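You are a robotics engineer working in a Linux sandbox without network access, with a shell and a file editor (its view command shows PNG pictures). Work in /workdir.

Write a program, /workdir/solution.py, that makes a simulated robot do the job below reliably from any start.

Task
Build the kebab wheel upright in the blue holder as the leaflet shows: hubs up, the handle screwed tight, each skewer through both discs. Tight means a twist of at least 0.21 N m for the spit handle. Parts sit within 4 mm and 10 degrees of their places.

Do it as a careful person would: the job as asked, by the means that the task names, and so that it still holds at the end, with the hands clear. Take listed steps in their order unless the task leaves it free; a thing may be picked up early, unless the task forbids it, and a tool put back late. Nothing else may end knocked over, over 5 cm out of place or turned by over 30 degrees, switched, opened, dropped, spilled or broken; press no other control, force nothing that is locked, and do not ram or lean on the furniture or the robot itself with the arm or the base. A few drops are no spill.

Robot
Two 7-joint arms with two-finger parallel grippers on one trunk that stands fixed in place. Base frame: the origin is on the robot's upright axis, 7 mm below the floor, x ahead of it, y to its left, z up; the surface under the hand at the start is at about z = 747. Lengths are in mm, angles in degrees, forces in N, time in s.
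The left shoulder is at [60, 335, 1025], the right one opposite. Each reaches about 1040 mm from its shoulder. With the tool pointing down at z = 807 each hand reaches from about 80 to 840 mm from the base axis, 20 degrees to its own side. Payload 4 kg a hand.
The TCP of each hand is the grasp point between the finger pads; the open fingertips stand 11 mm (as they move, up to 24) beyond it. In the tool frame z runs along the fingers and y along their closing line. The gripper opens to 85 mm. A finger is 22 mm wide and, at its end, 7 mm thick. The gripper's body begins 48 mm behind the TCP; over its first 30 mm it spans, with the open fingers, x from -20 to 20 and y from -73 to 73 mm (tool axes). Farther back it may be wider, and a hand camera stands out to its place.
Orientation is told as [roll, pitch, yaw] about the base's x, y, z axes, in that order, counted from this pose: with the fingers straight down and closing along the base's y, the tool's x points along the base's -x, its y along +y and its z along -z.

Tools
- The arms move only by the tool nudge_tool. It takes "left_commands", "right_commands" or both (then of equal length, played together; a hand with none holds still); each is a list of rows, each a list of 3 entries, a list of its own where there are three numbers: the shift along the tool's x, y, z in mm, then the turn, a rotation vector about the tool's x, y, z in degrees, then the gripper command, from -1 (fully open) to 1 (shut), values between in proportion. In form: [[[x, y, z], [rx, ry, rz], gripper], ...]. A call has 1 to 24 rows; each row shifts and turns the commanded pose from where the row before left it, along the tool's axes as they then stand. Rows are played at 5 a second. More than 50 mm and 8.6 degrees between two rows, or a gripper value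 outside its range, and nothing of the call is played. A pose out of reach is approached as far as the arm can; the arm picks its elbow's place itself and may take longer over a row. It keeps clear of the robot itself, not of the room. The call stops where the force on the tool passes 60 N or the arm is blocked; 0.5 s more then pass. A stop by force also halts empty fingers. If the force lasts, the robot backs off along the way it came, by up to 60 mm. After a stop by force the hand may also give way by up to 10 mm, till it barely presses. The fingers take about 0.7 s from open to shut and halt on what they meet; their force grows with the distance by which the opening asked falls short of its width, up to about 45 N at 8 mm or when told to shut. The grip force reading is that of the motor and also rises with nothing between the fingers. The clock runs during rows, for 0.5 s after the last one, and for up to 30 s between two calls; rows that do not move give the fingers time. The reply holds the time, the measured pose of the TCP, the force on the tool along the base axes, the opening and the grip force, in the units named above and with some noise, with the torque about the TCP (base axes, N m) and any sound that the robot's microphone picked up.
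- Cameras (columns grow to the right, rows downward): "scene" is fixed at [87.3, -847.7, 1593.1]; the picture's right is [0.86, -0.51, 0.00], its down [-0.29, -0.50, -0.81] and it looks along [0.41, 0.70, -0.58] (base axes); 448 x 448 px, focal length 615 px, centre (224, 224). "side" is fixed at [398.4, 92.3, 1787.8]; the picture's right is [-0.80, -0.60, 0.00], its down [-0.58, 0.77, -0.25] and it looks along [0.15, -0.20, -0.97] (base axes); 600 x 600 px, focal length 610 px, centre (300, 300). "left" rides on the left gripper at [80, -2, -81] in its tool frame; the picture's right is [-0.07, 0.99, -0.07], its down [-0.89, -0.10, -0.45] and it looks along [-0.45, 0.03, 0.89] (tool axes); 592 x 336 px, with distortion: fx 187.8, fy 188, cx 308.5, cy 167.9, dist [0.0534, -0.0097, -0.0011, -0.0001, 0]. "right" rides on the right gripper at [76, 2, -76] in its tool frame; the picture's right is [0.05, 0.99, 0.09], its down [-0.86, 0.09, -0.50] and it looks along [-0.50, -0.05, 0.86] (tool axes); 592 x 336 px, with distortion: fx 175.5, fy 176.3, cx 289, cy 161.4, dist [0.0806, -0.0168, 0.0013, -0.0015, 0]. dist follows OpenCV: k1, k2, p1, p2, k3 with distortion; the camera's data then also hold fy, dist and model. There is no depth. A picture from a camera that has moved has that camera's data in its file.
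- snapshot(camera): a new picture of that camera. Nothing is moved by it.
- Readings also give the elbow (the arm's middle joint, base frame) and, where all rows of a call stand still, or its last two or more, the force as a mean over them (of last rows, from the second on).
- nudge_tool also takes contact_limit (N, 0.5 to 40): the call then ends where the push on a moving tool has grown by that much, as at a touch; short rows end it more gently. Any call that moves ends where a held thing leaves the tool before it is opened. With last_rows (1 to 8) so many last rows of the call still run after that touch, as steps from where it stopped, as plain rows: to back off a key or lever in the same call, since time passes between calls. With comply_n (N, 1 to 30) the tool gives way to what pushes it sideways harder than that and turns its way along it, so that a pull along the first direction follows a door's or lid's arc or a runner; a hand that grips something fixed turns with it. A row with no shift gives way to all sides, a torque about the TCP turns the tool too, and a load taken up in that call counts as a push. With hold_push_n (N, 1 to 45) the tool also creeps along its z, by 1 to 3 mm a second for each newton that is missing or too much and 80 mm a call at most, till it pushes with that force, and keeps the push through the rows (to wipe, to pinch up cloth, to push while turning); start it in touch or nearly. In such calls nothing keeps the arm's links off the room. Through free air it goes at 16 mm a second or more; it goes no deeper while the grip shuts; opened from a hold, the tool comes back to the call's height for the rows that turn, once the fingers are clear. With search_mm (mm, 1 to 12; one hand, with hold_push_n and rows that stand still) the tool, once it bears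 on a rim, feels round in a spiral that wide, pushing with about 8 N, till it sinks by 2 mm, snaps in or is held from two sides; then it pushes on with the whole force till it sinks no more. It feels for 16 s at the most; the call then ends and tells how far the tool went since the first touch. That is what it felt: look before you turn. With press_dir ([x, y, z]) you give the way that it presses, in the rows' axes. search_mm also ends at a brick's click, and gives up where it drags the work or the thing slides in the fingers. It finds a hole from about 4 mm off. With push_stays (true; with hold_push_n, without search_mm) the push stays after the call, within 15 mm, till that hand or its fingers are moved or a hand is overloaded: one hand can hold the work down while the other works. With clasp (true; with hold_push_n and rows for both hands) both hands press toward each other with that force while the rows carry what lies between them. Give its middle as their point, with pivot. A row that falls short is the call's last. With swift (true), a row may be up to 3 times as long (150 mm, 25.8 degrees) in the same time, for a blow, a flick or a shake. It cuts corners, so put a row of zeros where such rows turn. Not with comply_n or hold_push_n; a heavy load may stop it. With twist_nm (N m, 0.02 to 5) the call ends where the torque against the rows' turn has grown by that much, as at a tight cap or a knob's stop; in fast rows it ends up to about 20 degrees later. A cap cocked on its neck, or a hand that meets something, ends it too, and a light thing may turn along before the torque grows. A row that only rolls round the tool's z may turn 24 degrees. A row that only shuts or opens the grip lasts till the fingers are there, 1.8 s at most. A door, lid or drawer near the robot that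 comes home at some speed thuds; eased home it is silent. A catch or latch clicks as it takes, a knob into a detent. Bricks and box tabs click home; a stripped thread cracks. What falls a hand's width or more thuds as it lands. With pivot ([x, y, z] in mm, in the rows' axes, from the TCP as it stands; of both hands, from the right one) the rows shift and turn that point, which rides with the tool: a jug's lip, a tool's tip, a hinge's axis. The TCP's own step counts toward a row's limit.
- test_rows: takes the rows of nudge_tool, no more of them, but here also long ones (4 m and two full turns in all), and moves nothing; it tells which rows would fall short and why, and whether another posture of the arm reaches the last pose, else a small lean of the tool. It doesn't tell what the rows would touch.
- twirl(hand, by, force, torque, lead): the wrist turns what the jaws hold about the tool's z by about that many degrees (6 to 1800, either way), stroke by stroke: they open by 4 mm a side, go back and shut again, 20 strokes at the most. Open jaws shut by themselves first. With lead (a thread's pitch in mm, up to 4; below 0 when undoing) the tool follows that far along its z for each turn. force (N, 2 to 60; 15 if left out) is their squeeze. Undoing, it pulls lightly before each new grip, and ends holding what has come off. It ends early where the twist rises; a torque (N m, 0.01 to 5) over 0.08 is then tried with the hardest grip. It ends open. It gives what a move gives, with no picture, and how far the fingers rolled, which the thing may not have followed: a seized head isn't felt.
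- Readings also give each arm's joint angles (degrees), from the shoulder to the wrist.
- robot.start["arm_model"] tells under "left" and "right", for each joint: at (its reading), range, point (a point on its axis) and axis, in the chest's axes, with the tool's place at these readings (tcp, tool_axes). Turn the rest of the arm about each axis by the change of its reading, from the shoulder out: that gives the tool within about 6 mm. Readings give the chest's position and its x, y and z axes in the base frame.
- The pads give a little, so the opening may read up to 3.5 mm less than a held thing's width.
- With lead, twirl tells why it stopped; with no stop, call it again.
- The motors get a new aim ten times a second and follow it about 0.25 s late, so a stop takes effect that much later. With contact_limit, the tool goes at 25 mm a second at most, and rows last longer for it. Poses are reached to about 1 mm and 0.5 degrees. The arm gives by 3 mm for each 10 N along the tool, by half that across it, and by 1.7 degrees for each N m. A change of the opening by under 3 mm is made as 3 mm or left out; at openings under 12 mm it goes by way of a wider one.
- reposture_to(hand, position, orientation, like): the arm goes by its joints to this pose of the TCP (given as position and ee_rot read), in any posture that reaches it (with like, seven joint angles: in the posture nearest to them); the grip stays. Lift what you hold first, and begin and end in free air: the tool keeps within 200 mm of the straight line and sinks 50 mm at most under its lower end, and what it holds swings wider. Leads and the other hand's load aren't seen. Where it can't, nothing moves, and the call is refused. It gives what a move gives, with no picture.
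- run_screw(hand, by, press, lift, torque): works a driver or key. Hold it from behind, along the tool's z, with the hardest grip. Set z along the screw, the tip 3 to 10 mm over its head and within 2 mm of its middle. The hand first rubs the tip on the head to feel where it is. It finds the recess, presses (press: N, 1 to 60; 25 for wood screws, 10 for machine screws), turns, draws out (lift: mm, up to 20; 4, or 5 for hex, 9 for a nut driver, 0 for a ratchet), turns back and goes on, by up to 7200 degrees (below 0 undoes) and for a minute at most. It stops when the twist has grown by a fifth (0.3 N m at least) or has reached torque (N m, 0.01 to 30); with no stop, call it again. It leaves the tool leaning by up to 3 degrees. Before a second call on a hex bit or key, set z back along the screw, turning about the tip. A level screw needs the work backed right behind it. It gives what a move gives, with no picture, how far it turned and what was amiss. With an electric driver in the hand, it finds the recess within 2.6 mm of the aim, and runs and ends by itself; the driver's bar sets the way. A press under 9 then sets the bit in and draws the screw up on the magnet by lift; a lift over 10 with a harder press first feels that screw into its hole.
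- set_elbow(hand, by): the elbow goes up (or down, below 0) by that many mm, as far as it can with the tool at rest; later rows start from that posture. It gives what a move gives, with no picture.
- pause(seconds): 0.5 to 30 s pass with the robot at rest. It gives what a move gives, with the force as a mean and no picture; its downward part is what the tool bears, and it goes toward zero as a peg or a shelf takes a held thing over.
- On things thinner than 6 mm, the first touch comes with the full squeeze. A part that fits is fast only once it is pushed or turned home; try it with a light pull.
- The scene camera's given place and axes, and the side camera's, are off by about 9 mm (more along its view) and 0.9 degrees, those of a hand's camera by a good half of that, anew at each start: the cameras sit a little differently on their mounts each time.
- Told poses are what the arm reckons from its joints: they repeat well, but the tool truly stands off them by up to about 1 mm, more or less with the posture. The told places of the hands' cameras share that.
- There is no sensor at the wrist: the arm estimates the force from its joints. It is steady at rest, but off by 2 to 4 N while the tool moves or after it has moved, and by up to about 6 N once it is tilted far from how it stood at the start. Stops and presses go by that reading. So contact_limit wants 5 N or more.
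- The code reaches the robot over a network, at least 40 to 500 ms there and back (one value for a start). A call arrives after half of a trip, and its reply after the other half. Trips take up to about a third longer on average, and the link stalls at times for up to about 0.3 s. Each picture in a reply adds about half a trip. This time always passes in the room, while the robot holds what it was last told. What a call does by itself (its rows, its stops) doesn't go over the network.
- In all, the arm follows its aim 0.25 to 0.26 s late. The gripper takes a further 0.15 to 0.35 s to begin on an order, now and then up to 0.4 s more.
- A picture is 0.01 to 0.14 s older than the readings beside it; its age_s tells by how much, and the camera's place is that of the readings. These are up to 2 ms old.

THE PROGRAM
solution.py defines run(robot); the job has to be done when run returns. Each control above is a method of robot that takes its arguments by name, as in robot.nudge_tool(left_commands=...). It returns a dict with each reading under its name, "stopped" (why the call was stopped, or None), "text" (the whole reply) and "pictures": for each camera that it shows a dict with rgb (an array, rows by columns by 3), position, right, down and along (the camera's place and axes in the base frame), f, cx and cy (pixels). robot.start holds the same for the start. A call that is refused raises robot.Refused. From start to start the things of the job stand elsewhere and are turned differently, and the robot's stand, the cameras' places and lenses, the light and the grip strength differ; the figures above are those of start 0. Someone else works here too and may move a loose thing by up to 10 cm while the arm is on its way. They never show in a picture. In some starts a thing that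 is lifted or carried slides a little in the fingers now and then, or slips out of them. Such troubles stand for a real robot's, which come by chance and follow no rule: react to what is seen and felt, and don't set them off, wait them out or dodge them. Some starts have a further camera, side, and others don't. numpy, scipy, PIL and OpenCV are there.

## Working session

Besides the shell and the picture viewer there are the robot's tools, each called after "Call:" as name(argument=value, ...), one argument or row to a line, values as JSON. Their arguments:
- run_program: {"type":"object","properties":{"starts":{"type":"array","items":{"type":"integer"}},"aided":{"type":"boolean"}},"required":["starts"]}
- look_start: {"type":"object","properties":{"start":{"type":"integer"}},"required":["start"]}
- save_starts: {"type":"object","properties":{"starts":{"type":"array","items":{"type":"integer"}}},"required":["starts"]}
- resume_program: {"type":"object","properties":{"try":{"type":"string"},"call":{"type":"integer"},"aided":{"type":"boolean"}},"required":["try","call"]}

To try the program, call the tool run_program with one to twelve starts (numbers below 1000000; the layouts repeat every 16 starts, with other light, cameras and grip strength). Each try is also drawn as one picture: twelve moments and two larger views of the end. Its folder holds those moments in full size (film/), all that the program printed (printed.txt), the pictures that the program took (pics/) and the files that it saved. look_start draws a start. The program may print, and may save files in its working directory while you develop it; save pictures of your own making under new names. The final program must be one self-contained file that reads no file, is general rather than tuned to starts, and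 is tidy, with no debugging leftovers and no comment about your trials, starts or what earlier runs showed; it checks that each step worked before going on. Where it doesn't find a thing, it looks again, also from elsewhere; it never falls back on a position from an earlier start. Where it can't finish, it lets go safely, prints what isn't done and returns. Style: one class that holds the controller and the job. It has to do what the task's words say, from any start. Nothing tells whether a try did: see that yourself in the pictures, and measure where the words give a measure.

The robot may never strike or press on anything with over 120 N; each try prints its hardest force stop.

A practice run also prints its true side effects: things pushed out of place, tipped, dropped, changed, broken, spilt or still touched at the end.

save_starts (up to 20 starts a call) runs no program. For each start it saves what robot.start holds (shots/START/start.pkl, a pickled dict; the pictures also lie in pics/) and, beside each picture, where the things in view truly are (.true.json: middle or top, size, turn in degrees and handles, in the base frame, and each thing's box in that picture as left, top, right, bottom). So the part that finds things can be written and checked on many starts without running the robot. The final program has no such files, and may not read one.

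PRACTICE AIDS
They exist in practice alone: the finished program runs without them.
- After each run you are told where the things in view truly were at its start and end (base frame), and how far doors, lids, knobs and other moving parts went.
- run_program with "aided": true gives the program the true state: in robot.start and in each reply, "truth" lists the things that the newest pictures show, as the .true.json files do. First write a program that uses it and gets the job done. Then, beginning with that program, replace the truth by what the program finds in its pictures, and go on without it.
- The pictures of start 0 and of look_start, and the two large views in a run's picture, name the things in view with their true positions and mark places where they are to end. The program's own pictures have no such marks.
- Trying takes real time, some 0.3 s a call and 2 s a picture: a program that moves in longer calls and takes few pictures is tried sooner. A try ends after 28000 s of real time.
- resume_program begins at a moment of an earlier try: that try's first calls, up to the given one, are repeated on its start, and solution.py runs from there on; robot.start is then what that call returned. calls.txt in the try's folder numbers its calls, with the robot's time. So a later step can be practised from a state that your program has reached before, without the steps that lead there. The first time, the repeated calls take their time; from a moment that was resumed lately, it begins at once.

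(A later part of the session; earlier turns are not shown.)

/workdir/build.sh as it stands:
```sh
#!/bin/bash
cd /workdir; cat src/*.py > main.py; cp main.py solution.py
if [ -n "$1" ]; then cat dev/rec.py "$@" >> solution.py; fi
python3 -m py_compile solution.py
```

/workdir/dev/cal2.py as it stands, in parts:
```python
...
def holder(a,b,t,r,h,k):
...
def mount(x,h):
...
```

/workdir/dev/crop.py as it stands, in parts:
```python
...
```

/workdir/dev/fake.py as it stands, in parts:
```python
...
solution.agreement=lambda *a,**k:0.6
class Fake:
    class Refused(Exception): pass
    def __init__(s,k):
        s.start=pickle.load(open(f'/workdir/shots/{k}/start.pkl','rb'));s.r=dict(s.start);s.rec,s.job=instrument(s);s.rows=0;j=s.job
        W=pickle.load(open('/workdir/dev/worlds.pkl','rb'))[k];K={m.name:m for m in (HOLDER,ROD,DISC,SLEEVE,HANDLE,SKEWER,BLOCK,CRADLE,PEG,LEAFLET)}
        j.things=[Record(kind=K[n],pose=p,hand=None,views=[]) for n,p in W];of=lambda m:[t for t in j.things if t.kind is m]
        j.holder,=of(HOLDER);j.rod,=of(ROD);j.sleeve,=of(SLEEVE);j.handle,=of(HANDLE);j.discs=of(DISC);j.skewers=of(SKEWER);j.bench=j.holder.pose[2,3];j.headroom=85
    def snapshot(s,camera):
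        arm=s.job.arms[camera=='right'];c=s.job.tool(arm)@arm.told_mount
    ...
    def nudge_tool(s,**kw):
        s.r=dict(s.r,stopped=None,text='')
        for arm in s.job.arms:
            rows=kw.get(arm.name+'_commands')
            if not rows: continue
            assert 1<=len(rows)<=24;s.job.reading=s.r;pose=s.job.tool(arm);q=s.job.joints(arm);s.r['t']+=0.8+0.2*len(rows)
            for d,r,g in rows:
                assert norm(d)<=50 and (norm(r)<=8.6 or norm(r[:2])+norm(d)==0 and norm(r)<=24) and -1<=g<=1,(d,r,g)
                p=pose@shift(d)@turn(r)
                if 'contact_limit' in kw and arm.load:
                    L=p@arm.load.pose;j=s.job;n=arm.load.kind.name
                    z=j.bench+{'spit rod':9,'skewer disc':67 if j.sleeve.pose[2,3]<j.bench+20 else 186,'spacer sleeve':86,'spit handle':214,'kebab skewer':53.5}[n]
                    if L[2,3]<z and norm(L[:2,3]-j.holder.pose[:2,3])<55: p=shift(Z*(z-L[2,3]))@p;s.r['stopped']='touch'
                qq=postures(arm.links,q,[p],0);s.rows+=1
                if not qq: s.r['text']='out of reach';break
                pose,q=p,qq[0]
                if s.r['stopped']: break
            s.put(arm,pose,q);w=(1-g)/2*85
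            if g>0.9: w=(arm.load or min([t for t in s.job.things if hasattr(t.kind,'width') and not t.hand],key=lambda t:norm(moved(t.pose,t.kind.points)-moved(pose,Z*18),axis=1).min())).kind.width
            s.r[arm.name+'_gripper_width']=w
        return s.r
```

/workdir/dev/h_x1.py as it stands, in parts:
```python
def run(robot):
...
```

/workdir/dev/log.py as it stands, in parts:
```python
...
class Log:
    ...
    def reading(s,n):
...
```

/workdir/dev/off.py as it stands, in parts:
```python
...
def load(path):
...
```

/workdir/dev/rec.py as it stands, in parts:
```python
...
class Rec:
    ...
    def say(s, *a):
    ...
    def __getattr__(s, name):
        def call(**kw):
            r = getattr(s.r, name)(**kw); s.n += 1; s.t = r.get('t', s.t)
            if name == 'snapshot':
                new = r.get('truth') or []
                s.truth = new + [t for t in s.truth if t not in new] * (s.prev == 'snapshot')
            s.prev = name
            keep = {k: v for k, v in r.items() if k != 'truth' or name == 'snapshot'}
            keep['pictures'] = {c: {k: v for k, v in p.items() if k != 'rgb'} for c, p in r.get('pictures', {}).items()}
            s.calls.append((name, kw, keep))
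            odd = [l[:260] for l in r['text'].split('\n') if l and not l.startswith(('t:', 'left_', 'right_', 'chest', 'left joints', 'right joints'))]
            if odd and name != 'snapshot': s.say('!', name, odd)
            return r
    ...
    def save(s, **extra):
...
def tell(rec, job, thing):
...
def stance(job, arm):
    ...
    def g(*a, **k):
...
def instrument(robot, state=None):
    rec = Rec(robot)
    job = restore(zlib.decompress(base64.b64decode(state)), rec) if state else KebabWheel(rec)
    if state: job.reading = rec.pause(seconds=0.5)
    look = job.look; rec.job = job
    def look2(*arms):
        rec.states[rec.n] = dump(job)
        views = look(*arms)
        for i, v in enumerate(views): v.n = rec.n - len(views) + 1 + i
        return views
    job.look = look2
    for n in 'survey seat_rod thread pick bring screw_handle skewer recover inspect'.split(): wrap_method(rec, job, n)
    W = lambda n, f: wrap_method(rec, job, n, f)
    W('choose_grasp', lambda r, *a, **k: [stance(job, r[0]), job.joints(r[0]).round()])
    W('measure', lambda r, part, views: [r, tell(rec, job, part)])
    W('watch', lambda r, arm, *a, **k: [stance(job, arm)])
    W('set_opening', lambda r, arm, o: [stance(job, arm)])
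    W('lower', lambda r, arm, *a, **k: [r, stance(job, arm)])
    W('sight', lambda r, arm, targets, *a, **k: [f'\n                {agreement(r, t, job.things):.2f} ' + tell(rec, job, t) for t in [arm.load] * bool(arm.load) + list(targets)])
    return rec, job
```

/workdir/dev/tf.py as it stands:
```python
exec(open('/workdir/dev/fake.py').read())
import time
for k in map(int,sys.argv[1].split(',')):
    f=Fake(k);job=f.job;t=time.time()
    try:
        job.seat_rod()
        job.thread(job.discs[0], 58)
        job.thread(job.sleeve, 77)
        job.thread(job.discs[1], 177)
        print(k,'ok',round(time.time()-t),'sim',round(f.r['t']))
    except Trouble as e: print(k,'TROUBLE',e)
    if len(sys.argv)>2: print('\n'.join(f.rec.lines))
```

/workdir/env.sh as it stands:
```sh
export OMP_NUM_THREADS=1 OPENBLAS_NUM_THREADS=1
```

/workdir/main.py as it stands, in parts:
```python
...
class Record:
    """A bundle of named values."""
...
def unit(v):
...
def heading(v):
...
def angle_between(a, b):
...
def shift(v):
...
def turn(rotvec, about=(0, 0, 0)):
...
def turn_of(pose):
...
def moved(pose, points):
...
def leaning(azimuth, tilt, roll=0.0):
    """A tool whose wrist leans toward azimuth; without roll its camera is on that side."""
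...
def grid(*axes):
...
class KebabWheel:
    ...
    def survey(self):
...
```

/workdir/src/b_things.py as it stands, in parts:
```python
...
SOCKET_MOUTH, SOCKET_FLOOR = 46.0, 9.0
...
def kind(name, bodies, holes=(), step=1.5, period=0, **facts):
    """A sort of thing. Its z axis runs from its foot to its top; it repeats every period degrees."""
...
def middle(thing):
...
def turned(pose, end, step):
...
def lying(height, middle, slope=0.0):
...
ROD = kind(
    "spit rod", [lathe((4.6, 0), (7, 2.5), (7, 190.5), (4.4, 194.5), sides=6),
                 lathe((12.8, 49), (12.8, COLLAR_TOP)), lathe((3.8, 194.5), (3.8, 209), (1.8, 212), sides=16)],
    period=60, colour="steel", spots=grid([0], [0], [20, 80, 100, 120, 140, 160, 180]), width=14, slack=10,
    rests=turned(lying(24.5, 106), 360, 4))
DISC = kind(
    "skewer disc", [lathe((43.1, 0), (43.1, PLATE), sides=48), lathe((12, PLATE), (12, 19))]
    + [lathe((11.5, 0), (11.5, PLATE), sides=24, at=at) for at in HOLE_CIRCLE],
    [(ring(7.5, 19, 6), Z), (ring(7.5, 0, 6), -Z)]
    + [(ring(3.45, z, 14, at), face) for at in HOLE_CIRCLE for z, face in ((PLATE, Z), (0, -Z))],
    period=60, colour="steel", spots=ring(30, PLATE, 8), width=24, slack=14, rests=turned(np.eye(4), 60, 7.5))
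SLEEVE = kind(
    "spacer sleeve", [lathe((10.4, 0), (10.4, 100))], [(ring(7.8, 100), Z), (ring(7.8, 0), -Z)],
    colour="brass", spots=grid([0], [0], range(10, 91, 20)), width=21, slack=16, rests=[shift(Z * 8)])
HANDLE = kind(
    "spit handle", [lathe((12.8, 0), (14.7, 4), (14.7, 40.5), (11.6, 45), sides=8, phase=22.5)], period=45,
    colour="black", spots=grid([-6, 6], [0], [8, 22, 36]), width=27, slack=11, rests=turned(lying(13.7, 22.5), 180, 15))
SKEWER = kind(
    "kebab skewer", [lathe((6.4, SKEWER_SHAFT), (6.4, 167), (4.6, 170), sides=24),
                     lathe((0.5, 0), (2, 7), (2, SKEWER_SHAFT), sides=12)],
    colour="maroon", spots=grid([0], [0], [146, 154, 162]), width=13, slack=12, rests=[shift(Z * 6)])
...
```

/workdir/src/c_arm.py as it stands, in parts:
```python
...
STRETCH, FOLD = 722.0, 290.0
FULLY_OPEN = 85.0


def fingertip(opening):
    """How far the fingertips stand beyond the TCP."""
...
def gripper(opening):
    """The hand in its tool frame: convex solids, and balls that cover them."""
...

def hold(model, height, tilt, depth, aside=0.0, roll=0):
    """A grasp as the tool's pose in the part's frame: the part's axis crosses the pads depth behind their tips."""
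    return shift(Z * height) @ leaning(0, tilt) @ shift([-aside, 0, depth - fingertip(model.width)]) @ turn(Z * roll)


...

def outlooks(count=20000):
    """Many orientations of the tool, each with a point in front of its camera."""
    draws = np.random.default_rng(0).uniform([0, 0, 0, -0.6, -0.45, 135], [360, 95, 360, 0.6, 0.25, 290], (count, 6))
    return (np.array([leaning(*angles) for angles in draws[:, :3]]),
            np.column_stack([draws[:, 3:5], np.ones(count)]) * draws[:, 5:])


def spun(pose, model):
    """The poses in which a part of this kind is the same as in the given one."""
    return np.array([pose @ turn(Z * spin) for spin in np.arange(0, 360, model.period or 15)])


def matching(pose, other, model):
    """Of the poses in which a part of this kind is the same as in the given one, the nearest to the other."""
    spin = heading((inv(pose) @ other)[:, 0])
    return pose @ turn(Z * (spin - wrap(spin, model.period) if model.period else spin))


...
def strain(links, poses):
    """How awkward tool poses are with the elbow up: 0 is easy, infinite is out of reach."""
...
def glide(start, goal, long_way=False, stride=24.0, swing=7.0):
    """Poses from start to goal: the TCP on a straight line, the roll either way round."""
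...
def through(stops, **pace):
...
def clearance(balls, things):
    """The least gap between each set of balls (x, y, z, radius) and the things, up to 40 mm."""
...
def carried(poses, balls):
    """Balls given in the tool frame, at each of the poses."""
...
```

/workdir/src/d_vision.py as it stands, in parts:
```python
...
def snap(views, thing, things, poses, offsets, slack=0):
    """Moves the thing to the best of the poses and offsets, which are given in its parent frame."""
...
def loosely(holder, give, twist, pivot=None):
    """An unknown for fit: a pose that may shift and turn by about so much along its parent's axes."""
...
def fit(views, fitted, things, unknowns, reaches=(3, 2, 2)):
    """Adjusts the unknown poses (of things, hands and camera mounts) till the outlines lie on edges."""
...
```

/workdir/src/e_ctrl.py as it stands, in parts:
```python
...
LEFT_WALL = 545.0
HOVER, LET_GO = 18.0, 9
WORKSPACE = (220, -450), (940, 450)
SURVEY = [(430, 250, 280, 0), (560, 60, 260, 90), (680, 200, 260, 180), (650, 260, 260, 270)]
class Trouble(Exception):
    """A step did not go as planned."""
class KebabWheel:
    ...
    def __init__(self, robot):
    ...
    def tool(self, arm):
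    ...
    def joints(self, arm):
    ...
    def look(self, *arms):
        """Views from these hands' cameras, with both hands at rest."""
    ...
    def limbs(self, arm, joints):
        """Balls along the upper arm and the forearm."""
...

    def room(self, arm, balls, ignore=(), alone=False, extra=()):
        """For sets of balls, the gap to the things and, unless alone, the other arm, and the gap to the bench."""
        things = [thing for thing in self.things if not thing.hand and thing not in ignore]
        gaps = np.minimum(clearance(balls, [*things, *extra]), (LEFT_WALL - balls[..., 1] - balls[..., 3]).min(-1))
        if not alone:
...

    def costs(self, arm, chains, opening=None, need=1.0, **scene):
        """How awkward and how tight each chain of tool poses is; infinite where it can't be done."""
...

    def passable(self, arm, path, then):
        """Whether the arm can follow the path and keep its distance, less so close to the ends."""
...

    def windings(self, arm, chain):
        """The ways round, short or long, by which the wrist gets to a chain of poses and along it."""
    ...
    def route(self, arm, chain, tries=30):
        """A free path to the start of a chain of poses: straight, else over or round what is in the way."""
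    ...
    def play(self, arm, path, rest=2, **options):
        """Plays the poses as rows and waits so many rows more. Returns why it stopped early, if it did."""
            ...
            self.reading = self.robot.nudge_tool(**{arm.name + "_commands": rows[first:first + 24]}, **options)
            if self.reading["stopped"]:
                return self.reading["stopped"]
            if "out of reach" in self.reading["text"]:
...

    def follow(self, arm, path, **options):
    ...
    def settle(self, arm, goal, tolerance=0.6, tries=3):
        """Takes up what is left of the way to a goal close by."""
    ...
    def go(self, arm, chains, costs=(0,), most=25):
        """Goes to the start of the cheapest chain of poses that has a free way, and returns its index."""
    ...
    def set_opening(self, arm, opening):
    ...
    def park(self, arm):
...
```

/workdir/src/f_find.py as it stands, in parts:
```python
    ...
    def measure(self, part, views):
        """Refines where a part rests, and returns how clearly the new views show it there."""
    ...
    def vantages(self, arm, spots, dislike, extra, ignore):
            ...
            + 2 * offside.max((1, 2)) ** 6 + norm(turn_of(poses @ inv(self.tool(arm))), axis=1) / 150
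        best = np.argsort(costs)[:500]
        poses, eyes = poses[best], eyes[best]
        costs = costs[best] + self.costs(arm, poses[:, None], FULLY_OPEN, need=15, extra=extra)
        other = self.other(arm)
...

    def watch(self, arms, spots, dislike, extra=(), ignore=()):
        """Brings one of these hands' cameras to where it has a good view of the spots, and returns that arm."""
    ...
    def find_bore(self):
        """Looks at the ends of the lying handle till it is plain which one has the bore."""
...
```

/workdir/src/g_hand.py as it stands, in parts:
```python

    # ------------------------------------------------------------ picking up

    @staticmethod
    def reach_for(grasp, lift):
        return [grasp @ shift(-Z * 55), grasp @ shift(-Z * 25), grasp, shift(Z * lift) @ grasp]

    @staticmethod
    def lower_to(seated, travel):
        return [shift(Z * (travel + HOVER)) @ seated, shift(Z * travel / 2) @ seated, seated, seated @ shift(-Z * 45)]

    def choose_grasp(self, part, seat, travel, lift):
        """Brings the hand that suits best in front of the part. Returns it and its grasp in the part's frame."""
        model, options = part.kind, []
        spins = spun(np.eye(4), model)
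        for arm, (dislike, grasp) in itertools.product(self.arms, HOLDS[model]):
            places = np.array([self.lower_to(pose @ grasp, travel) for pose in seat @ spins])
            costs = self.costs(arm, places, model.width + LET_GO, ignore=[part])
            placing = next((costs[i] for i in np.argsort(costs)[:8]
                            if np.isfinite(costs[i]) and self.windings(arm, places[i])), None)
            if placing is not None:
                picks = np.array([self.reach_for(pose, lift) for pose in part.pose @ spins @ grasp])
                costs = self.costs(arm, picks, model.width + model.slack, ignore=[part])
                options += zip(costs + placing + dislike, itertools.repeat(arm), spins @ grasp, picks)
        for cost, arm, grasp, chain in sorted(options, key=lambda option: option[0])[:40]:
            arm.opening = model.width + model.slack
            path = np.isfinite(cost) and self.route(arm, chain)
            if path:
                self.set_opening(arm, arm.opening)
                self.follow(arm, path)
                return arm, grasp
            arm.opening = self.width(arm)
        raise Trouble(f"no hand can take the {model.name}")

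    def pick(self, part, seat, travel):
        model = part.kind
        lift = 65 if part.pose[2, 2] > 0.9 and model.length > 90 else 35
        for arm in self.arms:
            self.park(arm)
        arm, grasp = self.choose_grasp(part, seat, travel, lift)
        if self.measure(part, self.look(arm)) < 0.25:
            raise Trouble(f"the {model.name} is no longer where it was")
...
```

Call:
resume_program(
  try="runs/006_start1",
  call=122,
  aided=true,
)

```text
start 1: the program ran to its end; ended at 353 s after 7 calls; force stops 0; side effects: none; picture: runs/007_start1/film.png
truly, at the start (base frame, mm): spit rod middle [676.0, 0.0, 765.0], turned 0.0 degrees; skewer disc middle [424.0, 251.0, 750.0], turned -144.0 degrees; skewer disc middle [571.0, 256.0, 750.0], turned 65.0 degrees; spacer sleeve middle [680.0, 171.0, 799.0], turned -90.0 degrees; kebab skewer middle [497.0, -44.0, 832.0], turned -90.0 degrees; kebab skewer middle [547.0, -44.0, 832.0], turned -90.0 degrees; kebab skewer middle [497.0, -89.0, 832.0], turned -90.0 degrees; kebab skewer middle [547.0, -89.0, 832.0], turned -90.0 degrees; kebab skewer middle [498.0, -136.0, 832.0], turned -90.0 degrees; kebab skewer middle [548.0, -136.0, 832.0], turned -90.0 degrees; spit handle middle [465.0, 126.0, 755.0], turned 73.0 degrees; gas valve middle [510.0, -259.0, 773.0], turned -88.0 degrees; gas valve middle [531.0, -322.0, 773.0], turned -121.0 degrees; gas valve middle [505.0, -399.0, 773.0], turned -127.0 degrees
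truly, at the end (base frame, mm): spit rod middle [535.0, 105.0, 857.0], turned 30.0 degrees; skewer disc middle [535.0, 105.0, 818.0], turned -150.0 degrees; skewer disc middle [535.0, 105.0, 937.0], turned 149.0 degrees; spacer sleeve middle [536.0, 105.0, 878.0], turned -57.0 degrees; kebab skewer middle [497.0, -44.0, 832.0], turned -90.0 degrees; kebab skewer middle [547.0, -44.0, 832.0], turned -90.0 degrees; kebab skewer middle [497.0, -89.0, 832.0], turned -90.0 degrees; kebab skewer middle [547.0, -89.0, 832.0], turned -90.0 degrees; kebab skewer middle [498.0, -136.0, 832.0], turned -90.0 degrees; kebab skewer middle [548.0, -136.0, 832.0], turned -90.0 degrees; spit handle middle [465.0, 126.0, 755.0], turned 73.0 degrees; gas valve middle [505.0, -399.0, 773.0], turned -127.0 degrees; gas valve middle [510.0, -259.0, 773.0], turned -88.0 degrees; gas valve middle [531.0, -322.0, 773.0], turned -121.0 degrees; gas valve middle [575.0, -387.0, 773.0], turned -75.0 degrees; igniter module middle [662.0, -370.0, 778.0], turned -49.0 degrees

                     ignore=[handle])
  File "solution.py", line 1240, in g
    if after: rec.say(name, *after(r, *a, **k))
                             ~~~~~^^^^^^^^^^^^
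  File "solution.py", line 1274, in <lambda>
    W('watch', lambda r, arm, *a, **k: [stance(job, arm)])
                                        ~~~~~~^^^^^^^^^^
  File "solution.py", line 1230, in stance
    p = job.tool(arm); z = p[:3, 2]
  File "solution.py", line 757, in tool
    pose = shift(self.reading[arm.name + "_position"])
                              ^^^^^^^^
AttributeError: 'list' object has no attribute 'name'

real s 18 cpu 3
```

```bash
cd /workdir && sed -i "s/W('watch', lambda r, arm, \*a, \*\*k: \[stance(job, arm)\])/W('watch', lambda r, *a, **k: [stance(job, r)])/" dev/rec.py && ./build.sh dev/h_state.py dev/h_x1.py; sed -i 's/^solution.fit=.*/solution.fit=solution.snap=lambda *a,**k:None/' dev/fake.py; . ./env.sh; python3 dev/tf.py 1 v | grep -E "watch|ok|TROUBLE"
```

```text
1 ok 20 sim 223
  14    39   watch left [  2. 178.  66.] az 103 tilt 43 cam -159 w 85.0 F [0.0, 0.0, 0.0]
  39   105   watch right [ 97. -53. 266.] az -85 tilt 46 cam -159 w 85.0 F [0.0, 0.0, 0.0]
  60   157   watch right [-65. -89. 256.] az -177 tilt 76 cam 87 w 85.0 F [0.0, 0.0, 0.0]
  82   215   watch right [ -11. -103.  221.] az -64 tilt 63 cam 84 w 85.0 F [0.0, 0.0, 0.0]
```

Call:
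resume_program(
  try="runs/006_start1",
  call=122,
  aided=true,
)

```text
start 1: the program ran to its end; ended at 370 s after 12 calls; force stops 0; side effects: none; picture: runs/008_start1/film.png
truly, at the start (base frame, mm): spit rod middle [676.0, 0.0, 765.0], turned 0.0 degrees; skewer disc middle [424.0, 251.0, 750.0], turned -144.0 degrees; skewer disc middle [571.0, 256.0, 750.0], turned 65.0 degrees; spacer sleeve middle [680.0, 171.0, 799.0], turned -90.0 degrees; kebab skewer middle [497.0, -44.0, 832.0], turned -90.0 degrees; kebab skewer middle [547.0, -44.0, 832.0], turned -90.0 degrees; kebab skewer middle [497.0, -89.0, 832.0], turned -90.0 degrees; kebab skewer middle [547.0, -89.0, 832.0], turned -90.0 degrees; kebab skewer middle [498.0, -136.0, 832.0], turned -90.0 degrees; kebab skewer middle [548.0, -136.0, 832.0], turned -90.0 degrees; spit handle middle [465.0, 126.0, 755.0], turned 73.0 degrees; gas valve middle [510.0, -259.0, 773.0], turned -88.0 degrees; gas valve middle [531.0, -322.0, 773.0], turned -121.0 degrees; gas valve middle [505.0, -399.0, 773.0], turned -127.0 degrees
truly, at the end (base frame, mm): spit rod middle [535.0, 105.0, 857.0], turned 30.0 degrees; skewer disc middle [535.0, 105.0, 818.0], turned -150.0 degrees; skewer disc middle [535.0, 105.0, 937.0], turned 149.0 degrees; spacer sleeve middle [536.0, 105.0, 878.0], turned -57.0 degrees; kebab skewer middle [497.0, -44.0, 832.0], turned -90.0 degrees; kebab skewer middle [547.0, -44.0, 832.0], turned -90.0 degrees; kebab skewer middle [497.0, -89.0, 832.0], turned -90.0 degrees; kebab skewer middle [547.0, -89.0, 832.0], turned -90.0 degrees; kebab skewer middle [498.0, -136.0, 832.0], turned -90.0 degrees; kebab skewer middle [548.0, -136.0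, 832.0], turned -90.0 degrees; spit handle middle [465.0, 126.0, 755.0], turned 73.0 degrees; gas valve middle [505.0, -399.0, 773.0], turned -127.0 degrees; gas valve middle [531.0, -322.0, 773.0], turned -121.0 degrees; gas valve middle [510.0, -259.0, 773.0], turned -88.0 degrees; gas valve middle [575.0, -387.0, 773.0], turned -75.0 degrees; igniter module middle [662.0, -370.0, 778.0], turned -49.0 degrees
TROUBLE no hand can take the spit handle
real s 33 cpu 6
```

```bash
cd /workdir && cut -c1-250 runs/008_start1/diag.txt; ls runs/008_start1/pics/*.png | tail -9 | xargs python3 dev/crop.py view/a.png 3 0.85
```

```text
   6   348 set_opening left [-155.  264.  331.] az -172 tilt 0 cam -145 w 85.0 F [-1.2, 2.5, -0.8]
   7   352 watch left [-150.  -52.   56.] az 143 tilt 3 cam -61 w 85.0 F [-0.4, 1.6, -0.6]
   8   352 measure 0.46 handle [-70.3  20.   14.3] tilt 90.0 yaw -16.0 ERR [-0.6  1.   0.5] ttilt 90 tyaw -17
   8   352 bore [np.float64(-0.14903040694204317), np.float64(0.0)]
  10   364 watch left [-115.  135.   59.] az 84 tilt 26 cam -4 w 85.0 F [1.7, 1.7, -2.0]
  11   364 measure 0.51 handle [-70.2  19.2  14. ] tilt 90.0 yaw -16.8 ERR [-0.4  0.1  0.2] ttilt 90 tyaw -17
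  11   364 bore [np.float64(0.9987770798634713), np.float64(-0.052646933424134026)]
  11   364 > bring spit handle
  11   364  > pick spit handle
  12   370   TROUBLE in choose_grasp no hand can take the spit handle
  12   370   TROUBLE in pick no hand can take the spit handle
  12   370  TROUBLE in bring no hand can take the spit handle
```

View /workdir/view/a.png

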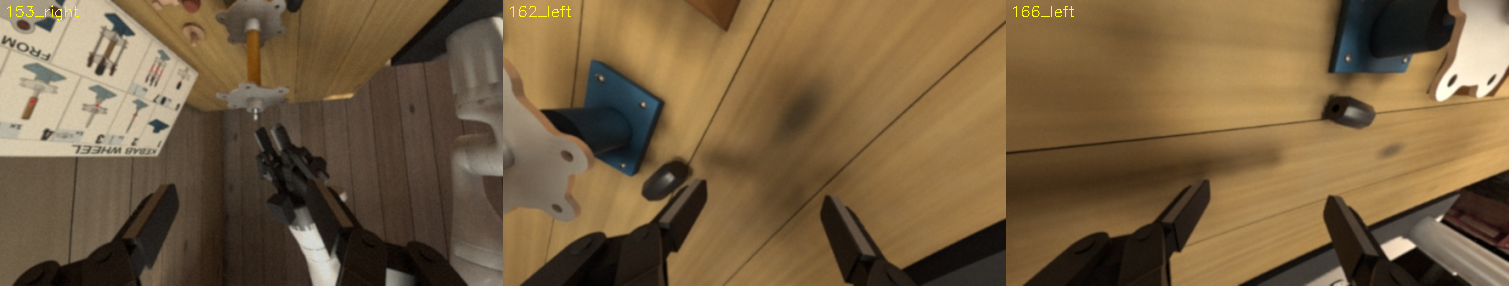

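```bash
cd /workdir && python3 - <<'E'
s=open('src/c_arm.py').read()
old=s[s.index('def hold('):s.index('def outlooks(')]
sp=s[s.index('def spun('):s.index('def matching(')]
s=s.replace(sp,'')
s=s.replace(old,sp+'''def hold(model, dislike, height, tilt, depth, aside=0.0, roll=0, spin=0, width=None):
    """A way to grasp a part, as the tool's poses in its frame; its axis crosses the pads depth behind their tips.

    A hold with an infinite dislike serves to move the part but not to fit it.
    """
    width = width or model.width
    pose = shift(Z * height) @ leaning(spin, tilt) @ shift([-aside, 0, depth - fingertip(width)]) @ turn(Z * roll)
    return Record(poses=spun(np.eye(4), model) @ pose, width=width, dislike=dislike + roll / 90)


HOLDS = {
    ROD: [hold(ROD, abs(tilt - 65) / 10 + (8 - depth) / 2, height, tilt, depth, spin=30, roll=roll)
          for height, tilt in ((92, 45), (92, 55), (95, 65), (112, 75), (140, 88)) for depth in (8, 3) for roll in (0, 180)],
    DISC: [hold(DISC, dislike, 13, tilt, 5, 3, roll, spin) for spin in (0, 20, 40)
           for dislike, tilt, roll in ((1.5, 20, 0), (0.5, 30, 0), (0.5, 40, 0), (1, 58, 180))],
    SLEEVE: [hold(SLEEVE, abs(tilt - 45) / 20 + (12 - depth) / 2, 72, tilt, depth)
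             for tilt in (30, 45, 60, 75, 90) for depth in (12, 3)],
    HANDLE: [hold(HANDLE, tilt / 20 if tilt < 100 else np.inf, 22.5, tilt, depth, roll=roll, spin=spin)
             for tilt, depth, spin in [(15, 6, 0), (30, 6, 0), (45, 5, 0), (60, 7, 0), (75, 8, 0), (90, 9, 0),
                                       (110, 8, 0), (135, 5, 0)] for roll in (0, 180)]
    + [hold(HANDLE, np.inf, 22.5, 90, 4, roll=roll, spin=spin, width=45) for roll in (90, 270) for spin in (0, 22.5)],
    SKEWER: [hold(SKEWER, abs(tilt - 30) / 20, 154, tilt, 8) for tilt in (15, 25, 35, 45, 55, 65)]}


def reach_for(grasp, lift):
    return np.stack([grasp @ shift(-Z * 55), grasp @ shift(-Z * 25), grasp, shift(Z * lift) @ grasp], -3)


def lower_to(seated, travel):
    return np.stack([shift(Z * (travel + HOVER)) @ seated, shift(Z * travel / 2) @ seated, seated,
                     seated @ shift(-Z * 45)], -3)


''').replace('FULLY_OPEN = 85.0\n','FULLY_OPEN, LET_GO, HOVER = 85.0, 9.0, 25.0\n')
open('src/c_arm.py','w').write(s)
s=open('src/e_ctrl.py').read()
s=s.replace('HOVER, LET_GO = 18.0, 9\n','')
old=s[s.index('    def room('):s.index('    def costs(')]
s=s.replace(old,'''    def room(self, arm, balls, ignore=(), extra=()):
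        """For sets of balls, the gap to the things and the other arm, and the gap to the bench."""
        other = self.other(arm)
        things = [thing for thing in self.things if not thing.hand and thing not in ignore]
        hand = [Record(kind=gripper(round(self.width(other))), pose=self.tool(other))]
        if other.load:
            hand.append(Record(kind=other.load.kind, pose=self.tool(other) @ other.load.pose))
        gaps = [clearance(balls, [*things, *extra]), clearance(balls, hand) - 14,
                (LEFT_WALL - balls[..., 1] - balls[..., 3]).min(-1)]
        bulk = balls[:, balls[0, :, 3] > 3.5]
        for limb in self.limbs(other, self.joints(other)):
            gaps.append((norm(bulk[..., :3] - limb[:3], axis=-1) - bulk[..., 3]).min(-1) - limb[3] - 14)
        return np.min(gaps, 0), (balls[..., 2] - balls[..., 3]).min(-1) - self.bench

''')
old=s[s.index('    def costs('):s.index('    def passable(')]
s=s.replace(old,'''    def costs(self, arm, chains, opening=None, need=1.0, above=1.0, **scene):
        """How awkward and how tight each chain of tool poses is; infinite where it can't be done."""
        balls = self.balls(arm, opening)
        lows = (chains[..., 2, :3] @ balls[:, :3].T + chains[..., 2, 3:] - balls[:, 3]).min((1, 2))
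        costs = np.where(lows < self.bench + above, np.inf, strain(arm.links, chains).max(1))
        able = np.flatnonzero(np.isfinite(costs))
        for batch in np.array_split(able, len(able) // 50 + 1) if len(able) else ():
            gaps = self.room(arm, carried(chains[batch].reshape(-1, 4, 4), balls), **scene)[0]
            gaps = gaps.reshape(len(batch), -1).min(1)
            costs[batch] += np.where(gaps < need, np.inf, 20 / np.clip(gaps, 1, 25))
        return costs

''')
s=s.replace('''            if self.reading["stopped"]:
                return''','''            if arm.load and self.width(arm) < arm.load.width - 8:
                raise self.lose(self.unload(arm), "slipped out of the fingers")
            if self.reading["stopped"]:
                return''')
open('src/e_ctrl.py','w').write(s)
s=open('src/f_find.py').read()
s=s.replace("need=15, extra=extra)","need=15, above=self.headroom - 5, extra=extra)")
s=s.replace('''        best = np.argsort(costs)[:500]''','''        best = np.argsort(costs + 100 * (poses[:, 2, 3] < self.bench + self.headroom))[:500]''')
s+='''
    def lose(self, part, why):
        """Forgets where the part is, and returns the trouble to raise."""
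        self.things.remove(part)
        return Trouble(f"the {part.kind.name} {why}")
'''
open('src/f_find.py','w').write(s)
open('src/g_hand.py','w').write('''
    # ------------------------------------------------------------ picking up

    def placing_costs(self, part, place, extra=()):
        """For each arm and hold, how hard it is to put the part in the place."""
        table = np.full((2, len(HOLDS[part.kind])), np.inf)
        for (row, arm), (column, way) in itertools.product(enumerate(self.arms), enumerate(HOLDS[part.kind])):
            dislike = way.dislike if place.targets else min(way.dislike, 5)
            if np.isfinite(dislike):
                chains = lower_to(place.seat() @ way.poses, place.gates[0])
                costs = self.costs(arm, chains, way.width + LET_GO, ignore=[part], extra=extra)
                table[row, column] = dislike + next((costs[i] for i in np.argsort(costs)[:6] if np.isfinite(costs[i])
                                                     and self.windings(arm, chains[i])), np.inf)
        return table

    def grasps(self, part, pose, placing, extra=()):
        """The grasps by which the part can be taken from a pose and placed, the best first."""
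        lift = 65 if abs(pose[2, 2]) > 0.9 and part.kind.length > 90 else 12
        options = []
        for row, column in np.argwhere(np.isfinite(placing)):
            arm, way = self.arms[row], HOLDS[part.kind][column]
            costs = self.costs(arm, reach_for(pose @ way.poses, lift), way.width + part.kind.slack,
                               ignore=[part], extra=extra) + placing[row, column]
            options += [Record(cost=cost, arm=arm, pose=grasp, width=way.width, lift=lift)
                        for cost, grasp in zip(costs, way.poses) if np.isfinite(cost)]
        return sorted(options, key=lambda option: option.cost)

    def approach(self, part, grasps):
        """Brings a hand in front of the part for the first grasp that has a free way, and returns that grasp."""
        for grasp in grasps[:30]:
            arm, opening = grasp.arm, grasp.arm.opening
            arm.opening = grasp.width + part.kind.slack
            path = self.route(arm, reach_for(part.pose @ grasp.pose, grasp.lift))
            if path:
                self.set_opening(arm, arm.opening)
                self.follow(arm, path)
                return grasp
            arm.opening = opening
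        return None

    def take(self, part, grasp):
        """Looks at the part once more, grips it and lifts it clear."""
        arm = grasp.arm
        if self.measure(part, self.look(arm)) < 0.25:
            raise self.lose(part, "is no longer where it was")
        start, near, grasping, lifted = reach_for(part.pose @ grasp.pose, grasp.lift)
        self.follow(arm, through([self.tool(arm), start, near @ shift(-Z * 10)], stride=10), rest=0)
        self.play(arm, glide(self.tool(arm), grasping, stride=5), contact_limit=10)
        if norm(self.tool(arm)[:3, 3] - grasping[:3, 3]) < 4:
            self.set_opening(arm, 0)
        if not -4 < self.width(arm) - grasp.width < 4:
            self.set_opening(arm, grasp.width + part.kind.slack)
            self.follow(arm, glide(self.tool(arm), start, stride=8))
            raise self.lose(part, "was not between the fingers")
        part.pose, part.hand, arm.load = inv(self.tool(arm)) @ part.pose, arm.name, part
        part.width, part.pinch = grasp.width, Z * (fingertip(grasp.width) - 7)
        part.pose = shift(-Y * moved(part.pose @ grasp.pose, part.pinch)[1]) @ part.pose
        exits = np.array([[shift(Z * 30) @ lifted], [lifted @ shift(-Z * 40)]])
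        stops = [self.tool(arm), lifted, *exits[self.costs(arm, exits).argmin()][:grasp.lift < 30]]
        self.follow(arm, through(stops, stride=8))

    def free_spots(self, part, wheel):
        """Poses in which the part could rest on the bench, well clear of all else."""
        spots = grid(range(400, 641, 40), range(-80, 341, 40), [self.bench])
        balls = np.array([[[*spot, part.kind.length / 2 + 60]] for spot in spots])
        gaps = clearance(balls, [thing for thing in self.things + wheel if thing is not part])
        best = np.argsort(norm(spots - middle(part), axis=1) + abs(spots[:, 0] - 500) - 8 * gaps)[:3]
        return [shift(spot) @ pose for spot in spots[best] for rest in part.kind.attitudes
                for pose in turned(rest, 1 if rest[2, 2] > 0.9 else 360, 45)]

    def shift_aside(self, part, placing, wheel):
        """Puts the part down where it can be taken as it has to be held."""
        def ease(pose):
            return min([grasp.cost for grasp in self.grasps(part, pose, placing, wheel)] + [np.inf])

        for pose in sorted(self.free_spots(part, wheel), key=ease)[:12]:
            place = Record(seat=lambda: pose, gates=[0], targets=[])
            grasp = self.approach(part, self.grasps(part, part.pose, self.placing_costs(part, place)))
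            if grasp:
                self.take(part, grasp)
                self.put(grasp.arm, place)
                return
        raise Trouble(f"no hand can take the {part.kind.name}")

    def pick(self, part, place):
        """Takes the part in a hold that suits the place, and returns the arm."""
        for _ in range(3):
            self.park_both()
            placing = self.placing_costs(part, place)
            grasp = self.approach(part, self.grasps(part, part.pose, placing))
            if grasp:
                self.take(part, grasp)
                return grasp.arm
            self.shift_aside(part, placing, self.future_wheel())
        raise Trouble(f"no hand can take the {part.kind.name}")

    def park_both(self):
        for arm in sorted(self.arms, key=lambda arm: -self.tool(arm)[2, 3]):
            self.park(arm)

    # ------------------------------------------------------------ putting in place

    def unload(self, arm):
        part = arm.load
        part.pose, part.hand, part.views, arm.load = self.tool(arm) @ part.pose, None, [], None
        return part

    def let_go(self, arm):
        self.set_opening(arm, self.unload(arm).width + LET_GO)
        self.follow(arm, glide(self.tool(arm), self.tool(arm) @ shift(-Z * 45), stride=9))

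    def track(self, views, thing):
        """Follows a held part or a piece of the wheel as far as it may have moved, and returns its unknown."""
        if thing.hand:
            snap(views, thing, self.things, [turn(Y * swing, thing.pinch) @ thing.pose for swing in range(-15, 16)],
                 grid(np.arange(-27, 28, 1.5), [-1, 0, 1], np.arange(-27, 28, 1.5)), slack=1)
            return loosely(thing, [3, 0.7, 3], [2, 4, 2], thing.pinch)
        if thing is self.holder:
            return loosely(thing, 0.7, 0)
        if thing is self.rod:
            return loosely(thing, [0.7, 0.7, 1], [1, 1, 1], moved(thing.pose, Z * 20))
        if thing.kind is DISC:
            snap(views, thing, self.things, [thing.pose @ turn(Z * yaw) for yaw in range(-21, 22, 3)],
                 grid(*[np.arange(-7.5, 8, 1.5)] * 2, [0]), slack=1)
        return loosely(thing, [2, 2, 1], [1, 1, 5 * bool(thing.kind.period)], middle(thing))

    def sight(self, arm, targets):
        """Measures the held part, if any, and the targets with both cameras."""
        other = self.other(arm)
        views, fitted = self.look(arm, other), targets + [arm.load] * bool(arm.load)
        unknowns = [self.track(views, thing) for thing in fitted] + [loosely(views[0].stances[other.name], 0.5, 0.03)]
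        fit(views, fitted, self.things, unknowns, (4, 3, 2, 2))
        return views

    def bring(self, arm, place):
        """Holds the part over its place, with the other hand's camera looking on from the side."""
        part, seat = arm.load, place.seat()
        chains = lower_to(spun(seat, part.kind) @ inv(part.pose), place.gates[0])
        chain = chains[self.go(arm, chains, self.costs(arm, chains, part.width + LET_GO, need=-2, above=-2))]
        own = unit((moved(chain[0], arm.mount.pose[:3, 3]) - seat[:3, 3])[:2])
        spots = [seat[:3, 3] + Z * (gate + height) for gate in place.gates for height in (2, 12, 45)]
        self.watch([self.other(arm)], spots,
                   lambda rays: 10 * (unit(rays[:, :2]) @ own) ** 2 + ((rays[:, 2] - 0.45) / 0.2) ** 2,
                   [Record(kind=gripper(round(part.width + LET_GO)), pose=pose) for pose in chain], [self.rod])

    def insert(self, arm, place):
        """Lines the held part up by sight and lowers it, gate by gate, till it rests on its seat."""
        part, blocked, misses, corrections = arm.load, False, 0, 0
        while misses < 6 and corrections < 12:
            self.sight(arm, place.targets)
            held = self.tool(arm) @ part.pose
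            seat = matching(place.seat(), held, part.kind)
            up = seat[:3, 2] if place.targets else Z
            height = (held - seat)[:3, 3] @ up

            def tool_at(level):
                return shift(up * level) @ seat @ inv(part.pose)

            if height < 2.5:
                return
            gates = [gate for gate in place.gates if gate < height + 2]
            error = inv(held) @ shift(up * height) @ seat
            self.robot.say('insert', height, error[:3, 3], turn_of(error), blocked)
            if blocked:
                self.follow(arm, glide(self.tool(arm), shift(up * 7) @ self.tool(arm), stride=4))
                blocked, misses = False, misses + 1
            elif norm(error[:3, 3]) > 1.2 + corrections / 8 or norm(turn_of(error)) > 2:
                self.settle(arm, tool_at(max([height] + [gate + 6 for gate in gates])))
                corrections += 1
            elif gates and height > gates[0] + 14:
                blocked = self.play(arm, glide(self.tool(arm), tool_at(gates[0] + 8), stride=8), contact_limit=9)
            else:
                self.settle(arm, tool_at(min([height] + [gate + 3 for gate in gates[:1]])))
                levels = [gates[1] + 8] if gates[1:] else [6, -6]
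                path = through([self.tool(arm), tool_at(max(height - 16, levels[0])), tool_at(levels[0])], stride=8)
                path += through([tool_at(level) for level in levels], stride=2)
                blocked = self.play(arm, path, contact_limit=9) or not gates[1:]
        raise Trouble(f"the {part.kind.name} doesn't go into its place")

    def put(self, arm, place):
        part = arm.load
        self.bring(arm, place)
        self.insert(arm, place)
        self.let_go(arm)
        part.views = self.sight(arm, [*place.targets, part])

    # ------------------------------------------------------------ the job

    def on_axis(self, height):
        return self.holder.pose @ shift(Z * (SOCKET_FLOOR + height))

    def future_wheel(self):
        return [Record(kind=model, pose=self.on_axis(height)) for model, height in ((ROD, 0), (DISC, 58), (DISC, 177))]

    def on_rod(self, height):
        return Record(seat=lambda: self.rod.pose @ shift(Z * height), gates=[ROD.length - height], targets=[self.rod])

    def make_room(self):
        """Moves aside what could no longer be taken once the wheel stands."""
        wheel = self.future_wheel()
        for part, height in (self.handle, 204), (self.discs[1], 177):
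            self.park_both()
            placing = self.placing_costs(part, Record(seat=lambda: self.on_axis(height), gates=[ROD.length - height],
                                                      targets=wheel))
            if not any(grasp.cost < 15 for grasp in self.grasps(part, part.pose, placing, wheel)):
                self.shift_aside(part, placing, wheel)

    def stack(self):
        self.discs.sort(key=lambda disc: norm(middle(disc) - middle(self.holder)))
        self.find_bore()
        self.make_room()
        socket = Record(seat=lambda: self.on_axis(0), gates=[SOCKET_MOUTH - SOCKET_FLOOR], targets=[self.holder])
        for part, place in ((self.rod, socket), (self.discs[0], self.on_rod(58)), (self.sleeve, self.on_rod(77)),
                            (self.discs[1], self.on_rod(177))):
            self.put(self.pick(part, place), place)
''')
s=open('src/b_things.py').read()
s=s.replace("width=27, slack=11, rests=turned(lying(13.7, 22.5), 180, 15))","width=27, slack=11, rests=turned(lying(13.7, 22.5), 180, 15),\n    attitudes=[np.eye(4), lying(13.7, 22.5)])")
s=s.replace("rests=turned(np.eye(4), 60, 7.5))","rests=turned(np.eye(4), 60, 7.5),\n    attitudes=[np.eye(4)])")
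open('src/b_things.py','w').write(s)
s=open('dev/rec.py').read()
s=s.replace("'survey seat_rod thread pick bring screw_handle skewer recover inspect'","'survey find_bore make_room shift_aside pick put insert screw_handle skewer refind recover inspect'")
s=s.replace("W('choose_grasp', lambda r, *a, **k: [stance(job, r[0]), job.joints(r[0]).round()])","W('approach', lambda r, p, g: [len(g)] + ([r.cost, stance(job, r.arm), 'phi', round(angle_between(-r.pose[:3, 2], Z))] if r else []))")
s=s.replace("    W('set_opening', lambda r, arm, o: [stance(job, arm)])\n","    W('take', lambda r, p, g: [job.width(g.arm)])\n")
s=s.replace("W('measure', lambda r, part, views: [r, tell(rec, job, part)])","W('measure', lambda r, part, views: [r, tell(rec, job, part)] if views else [])")
s=s.replace("odd = [l[:260] for","odd = [l.split('; the commanded')[0][:260] for")
open('dev/rec.py','w').write(s)
s=open('dev/fake.py').read()
s=s.replace("class Fake:","solution.bore_shade=lambda v,h,end,t:float(end[:3,2]@h.true_z>0)\nclass Fake:").replace("j.headroom=85","j.headroom=85;j.handle.true_z=j.handle.pose[:3,2]*flip").replace("def __init__(s,k):","def __init__(s,k,flip=1):")
s=s.replace("if L[2,3]<z and norm(L[:2,3]-j.holder.pose[:2,3])<55:","if norm(L[:2,3]-j.holder.pose[:2,3])>55: z=j.bench+L[2,3]-moved(L,arm.load.kind.points)[:,2].min()\n                    if L[2,3]<z:")
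s=s.replace("if g>0.9: w=(arm.load or min([t for t in s.job.things if hasattr(t.kind,'width') and not t.hand],key=lambda t:norm(moved(t.pose,t.kind.points)-moved(pose,Z*18),axis=1).min())).kind.width",
"if g>0.9: w=arm.load.width if arm.load else 45 if s.r[arm.name+'_gripper_width']==56 else min([t for t in s.job.things if hasattr(t.kind,'width') and not t.hand],key=lambda t:norm(moved(t.pose,t.kind.points)-moved(pose,Z*18),axis=1).min()).kind.width").replace("w=(1-g)/2*85","w=round((1-g)/2*85,1)")
open('dev/fake.py','w').write(s)
open('dev/tf.py','w').write('''exec(open('/workdir/dev/fake.py').read())
import time
for k in map(int,sys.argv[1].split(',')):
    f=Fake(k%100,1-2*(k//100));job=f.job;t=time.time()
    try:
        job.stack()
        print(k,'ok',round(time.time()-t),'sim',round(f.r['t']),'aside',sum('> shift_aside' in l for l in f.rec.lines))
    except Trouble as e: print(k,'TROUBLE',e)
    if len(sys.argv)>2: print('\\n'.join(f.rec.lines))
''')
E
./build.sh dev/h_stack.py; . ./env.sh; python3 dev/tf.py 1 v 2>&1 | grep -v -E "0.60|sight" | cut -c1-170 | head -50
```

```text
1 ok 19 sim 272 aside 1
   0     0 > find_bore
   4    15  watch right [-80. -10. 128.] az -115 tilt 39 cam -102 w 85.0 F [0.0, 0.0, 0.0]
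   5    15  measure 0.6 handle [-70.1  22.1  13.6] tilt 90.0 yaw -17.4
   5    15  bore [1.0, 0.0]
   9    31  watch left [-85.  47. 127.] az 57 tilt 45 cam 79 w 85.0 F [0.0, 0.0, 0.0]
  10    31  measure 0.6 handle [-70.1  22.1  13.6] tilt 90.0 yaw -17.4
  10    31  bore [0.0, 1.0]
  10    31 > make_room
  12    39  > shift_aside spit handle
  15    48   approach 3 11.9 left [-59.  56.  76.] az 73 tilt 30 cam 73 w 38.0 F [0.0, 0.0, 0.0] phi 60
  16    48   measure 0.6 handle [-70.1  22.1  13.6] tilt 90.0 yaw -17.4
  20    56   take 27.0
  20    56   > put
  24    69    watch right [ -89. -155.  211.] az -72 tilt 66 cam 11 w 85.0 F [0.0, 0.0, 0.0]
  24    69    > insert
  26    69     insert 25.0 [ 0. -0.  0.] [-0. -0.  0.] False
  29    71     insert 8.0 [-0.  0. -0.] [-0. -0.  0.] None
  40    92 > pick spit rod
  42    99  approach 18 7.31 right [ 140. -125.   88.] az -90 tilt 25 cam 90 w 24.0 F [0.0, 0.0, 0.0] phi 65
  43    99  measure 0.6 rod [ 140.3 -105.7   23.8] tilt 90.0 yaw -29.7
  47   106  take 14.0
  47   106 > put
  51   119  watch left [-51. 163. 131.] az 83 tilt 42 cam -24 w 85.0 F [0.0, 0.0, 0.0]
  51   119  > insert
  53   119   insert 62.0 [0. 0. 0.] [ 0. -0.  0.] False
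  56   121   insert 45.0 [-0. -0.  0.] [-0.  0. -0.] None
  64   130 > pick skewer disc
  69   149  approach 18 4.89 left [ 55. 192.  71.] az 65 tilt 40 cam 65 w 38.0 F [0.0, 0.0, 0.0] phi 40
  70   149  measure 0.6 disc [ 35.9 151.1   9.3] tilt 0.0 yaw -25.0
  74   156  take 24.0
  74   156 > put
  78   169  watch right [-57. -94. 271.] az -141 tilt 27 cam 108 w 85.0 F [0.0, 0.0, 0.0]
  78   169  > insert
  80   169   insert 179.0 [0. 0. 0.] [-0. -0. -0.] False
  83   170   insert 162.0 [ 0.  0. -0.] [-0.  0. -0.] None
  91   181 > pick spacer sleeve
  95   196  approach 74 3.92 left [146. 113. 127.] az 89 tilt 45 cam 89 w 37.0 F [0.0, 0.0, 0.0] phi 45
  96   196  measure 0.6 sleeve [144.8  65.6  57.5] tilt 0.0 yaw -0.0
 100   204  take 21.0
 100   204 > put
 102   212  watch right [-108.  -67.  268.] az -131 tilt 39 cam 124 w 85.0 F [0.0, 0.0, 0.0]
 102   212  > insert
 104   212   insert 160.0 [-0. -0.  0.] [-0.  0. -0.] False
 107   213   insert 143.0 [-0. -0.  0.] [-0.  0. -0.] None
 115   224 > pick skewer disc
 121   245  approach 63 4.23 left [-83. 166.  79.] az 36 tilt 30 cam 36 w 38.0 F [0.0, 0.0, 0.0] phi 30
 122   245  measure 0.6 disc [-111.2  145.8    9.9] tilt 0.0 yaw 6.3
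 126   253  take 24.0
 126   253 > put
```

```bash
cd /workdir && cat > dev/h_x1.py <<'E'
def run(robot):
    rec, job = instrument(robot); self = job
    def st(tag, arm): rec.say(tag, (job.tool(arm)[:3, 3] - job.holder.pose[:3, 3]).round(1), 'cam', round(heading(job.tool(arm)[:, 0]), 1), job.width(arm), job.reading[arm.name + '_ft_force'], job.reading[arm.name + '_wrist_torque'])
    def tr(arm):
        job.look(job.other(arm)); rec.say('   truth', [(t['name'][-6:], t['centre'], t['yaw'], t['tilt']) for t in rec.truth if t['name'] in ('spit handle', 'spit rod', 'skewer disc')])
    try:
        job.survey(); job.stack()
        place = Record(seat=lambda: job.discs[1].pose @ shift(Z * 35), gates=[0], targets=[job.discs[1]])
        arm = job.pick(job.handle, place); job.bring(arm, place)
        for h in 8, 4:
            job.sight(arm, place.targets)
            job.settle(arm, shift(Z * h) @ matching(place.seat(), job.tool(arm) @ job.handle.pose, HANDLE) @ inv(job.handle.pose))
        job.sight(arm, place.targets)
        job.play(arm, glide(job.tool(arm), shift(-Z * 25) @ job.tool(arm), stride=1.5), contact_limit=7); st('touch', arm)
        job.sight(arm, place.targets); tr(arm)
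        job.let_go(arm); job.sight(arm, [job.discs[1], job.handle]); tr(arm)
        print('all done')
    except Trouble as e: print('TROUBLE', e)
    except Exception: print(traceback.format_exc()[-600:])
    finally: rec.save()
E
./build.sh dev/h_x1.py; cat > dev/par.sh <<'E'
#!/bin/bash
# par.sh script "list1" "list2" [args]
. /workdir/env.sh; s=$1; a=$2; b=$3; shift 3
python3 $s $a "$@" > /tmp/a.txt 2>&1 & python3 $s $b "$@" > /tmp/b.txt 2>&1; wait; cat /tmp/a.txt /tmp/b.txt
E
chmod +x dev/par.sh; dev/par.sh dev/tf.py 0,2,3,4,5,101 6,7,8,9,10,11
```

```text
0 ok 18 sim 271 aside 1
Traceback (most recent call last):
  File "/workdir/dev/tf.py", line 6, in <module>
    job.stack()
    ~~~~~~~~~^^
  File "/workdir/solution.py", line 1288, in stack
    self.put(self.pick(part, place), place)
             ~~~~~~~~~^^^^^^^^^^^^^
  File "/workdir/solution.py", line 1341, in g
    try: r = f(*a, **k)
             ~^^^^^^^^^
  File "/workdir/solution.py", line 1167, in pick
    self.shift_aside(part, placing, self.future_wheel())
    ~~~~~~~~~~~~~~~~^^^^^^^^^^^^^^^^^^^^^^^^^^^^^^^^^^^^
  File "/workdir/solution.py", line 1341, in g
    try: r = f(*a, **k)
             ~^^^^^^^^^
  File "/workdir/solution.py", line 1149, in shift_aside
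    for pose in sorted(self.free_spots(part, wheel), key=ease)[:12]:
                       ~~~~~~~~~~~~~~~^^^^^^^^^^^^^
  File "/workdir/solution.py", line 1141, in free_spots
    return [shift(spot) @ pose for spot in spots[best] for rest in part.kind.attitudes
                                                                   ^^^^^^^^^^^^^^^^^^^
AttributeError: 'Record' object has no attribute 'attitudes'
6 TROUBLE the left hand has no free way
7 ok 19 sim 300 aside 1
8 ok 20 sim 298 aside 1
9 ok 14 sim 236 aside 0
Traceback (most recent call last):
  File "/workdir/dev/tf.py", line 6, in <module>
    job.stack()
    ~~~~~~~~~^^
  File "/workdir/solution.py", line 1288, in stack
    self.put(self.pick(part, place), place)
             ~~~~~~~~~^^^^^^^^^^^^^
  File "/workdir/solution.py", line 1341, in g
    try: r = f(*a, **k)
             ~^^^^^^^^^
  File "/workdir/solution.py", line 1167, in pick
    self.shift_aside(part, placing, self.future_wheel())
    ~~~~~~~~~~~~~~~~^^^^^^^^^^^^^^^^^^^^^^^^^^^^^^^^^^^^
  File "/workdir/solution.py", line 1341, in g
    try: r = f(*a, **k)
             ~^^^^^^^^^
  File "/workdir/solution.py", line 1149, in shift_aside
    for pose in sorted(self.free_spots(part, wheel), key=ease)[:12]:
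                       ~~~~~~~~~~~~~~~^^^^^^^^^^^^^
  File "/workdir/solution.py", line 1141, in free_spots
    return [shift(spot) @ pose for spot in spots[best] for rest in part.kind.attitudes
                                                                   ^^^^^^^^^^^^^^^^^^^
AttributeError: 'Record' object has no attribute 'attitudes'
```

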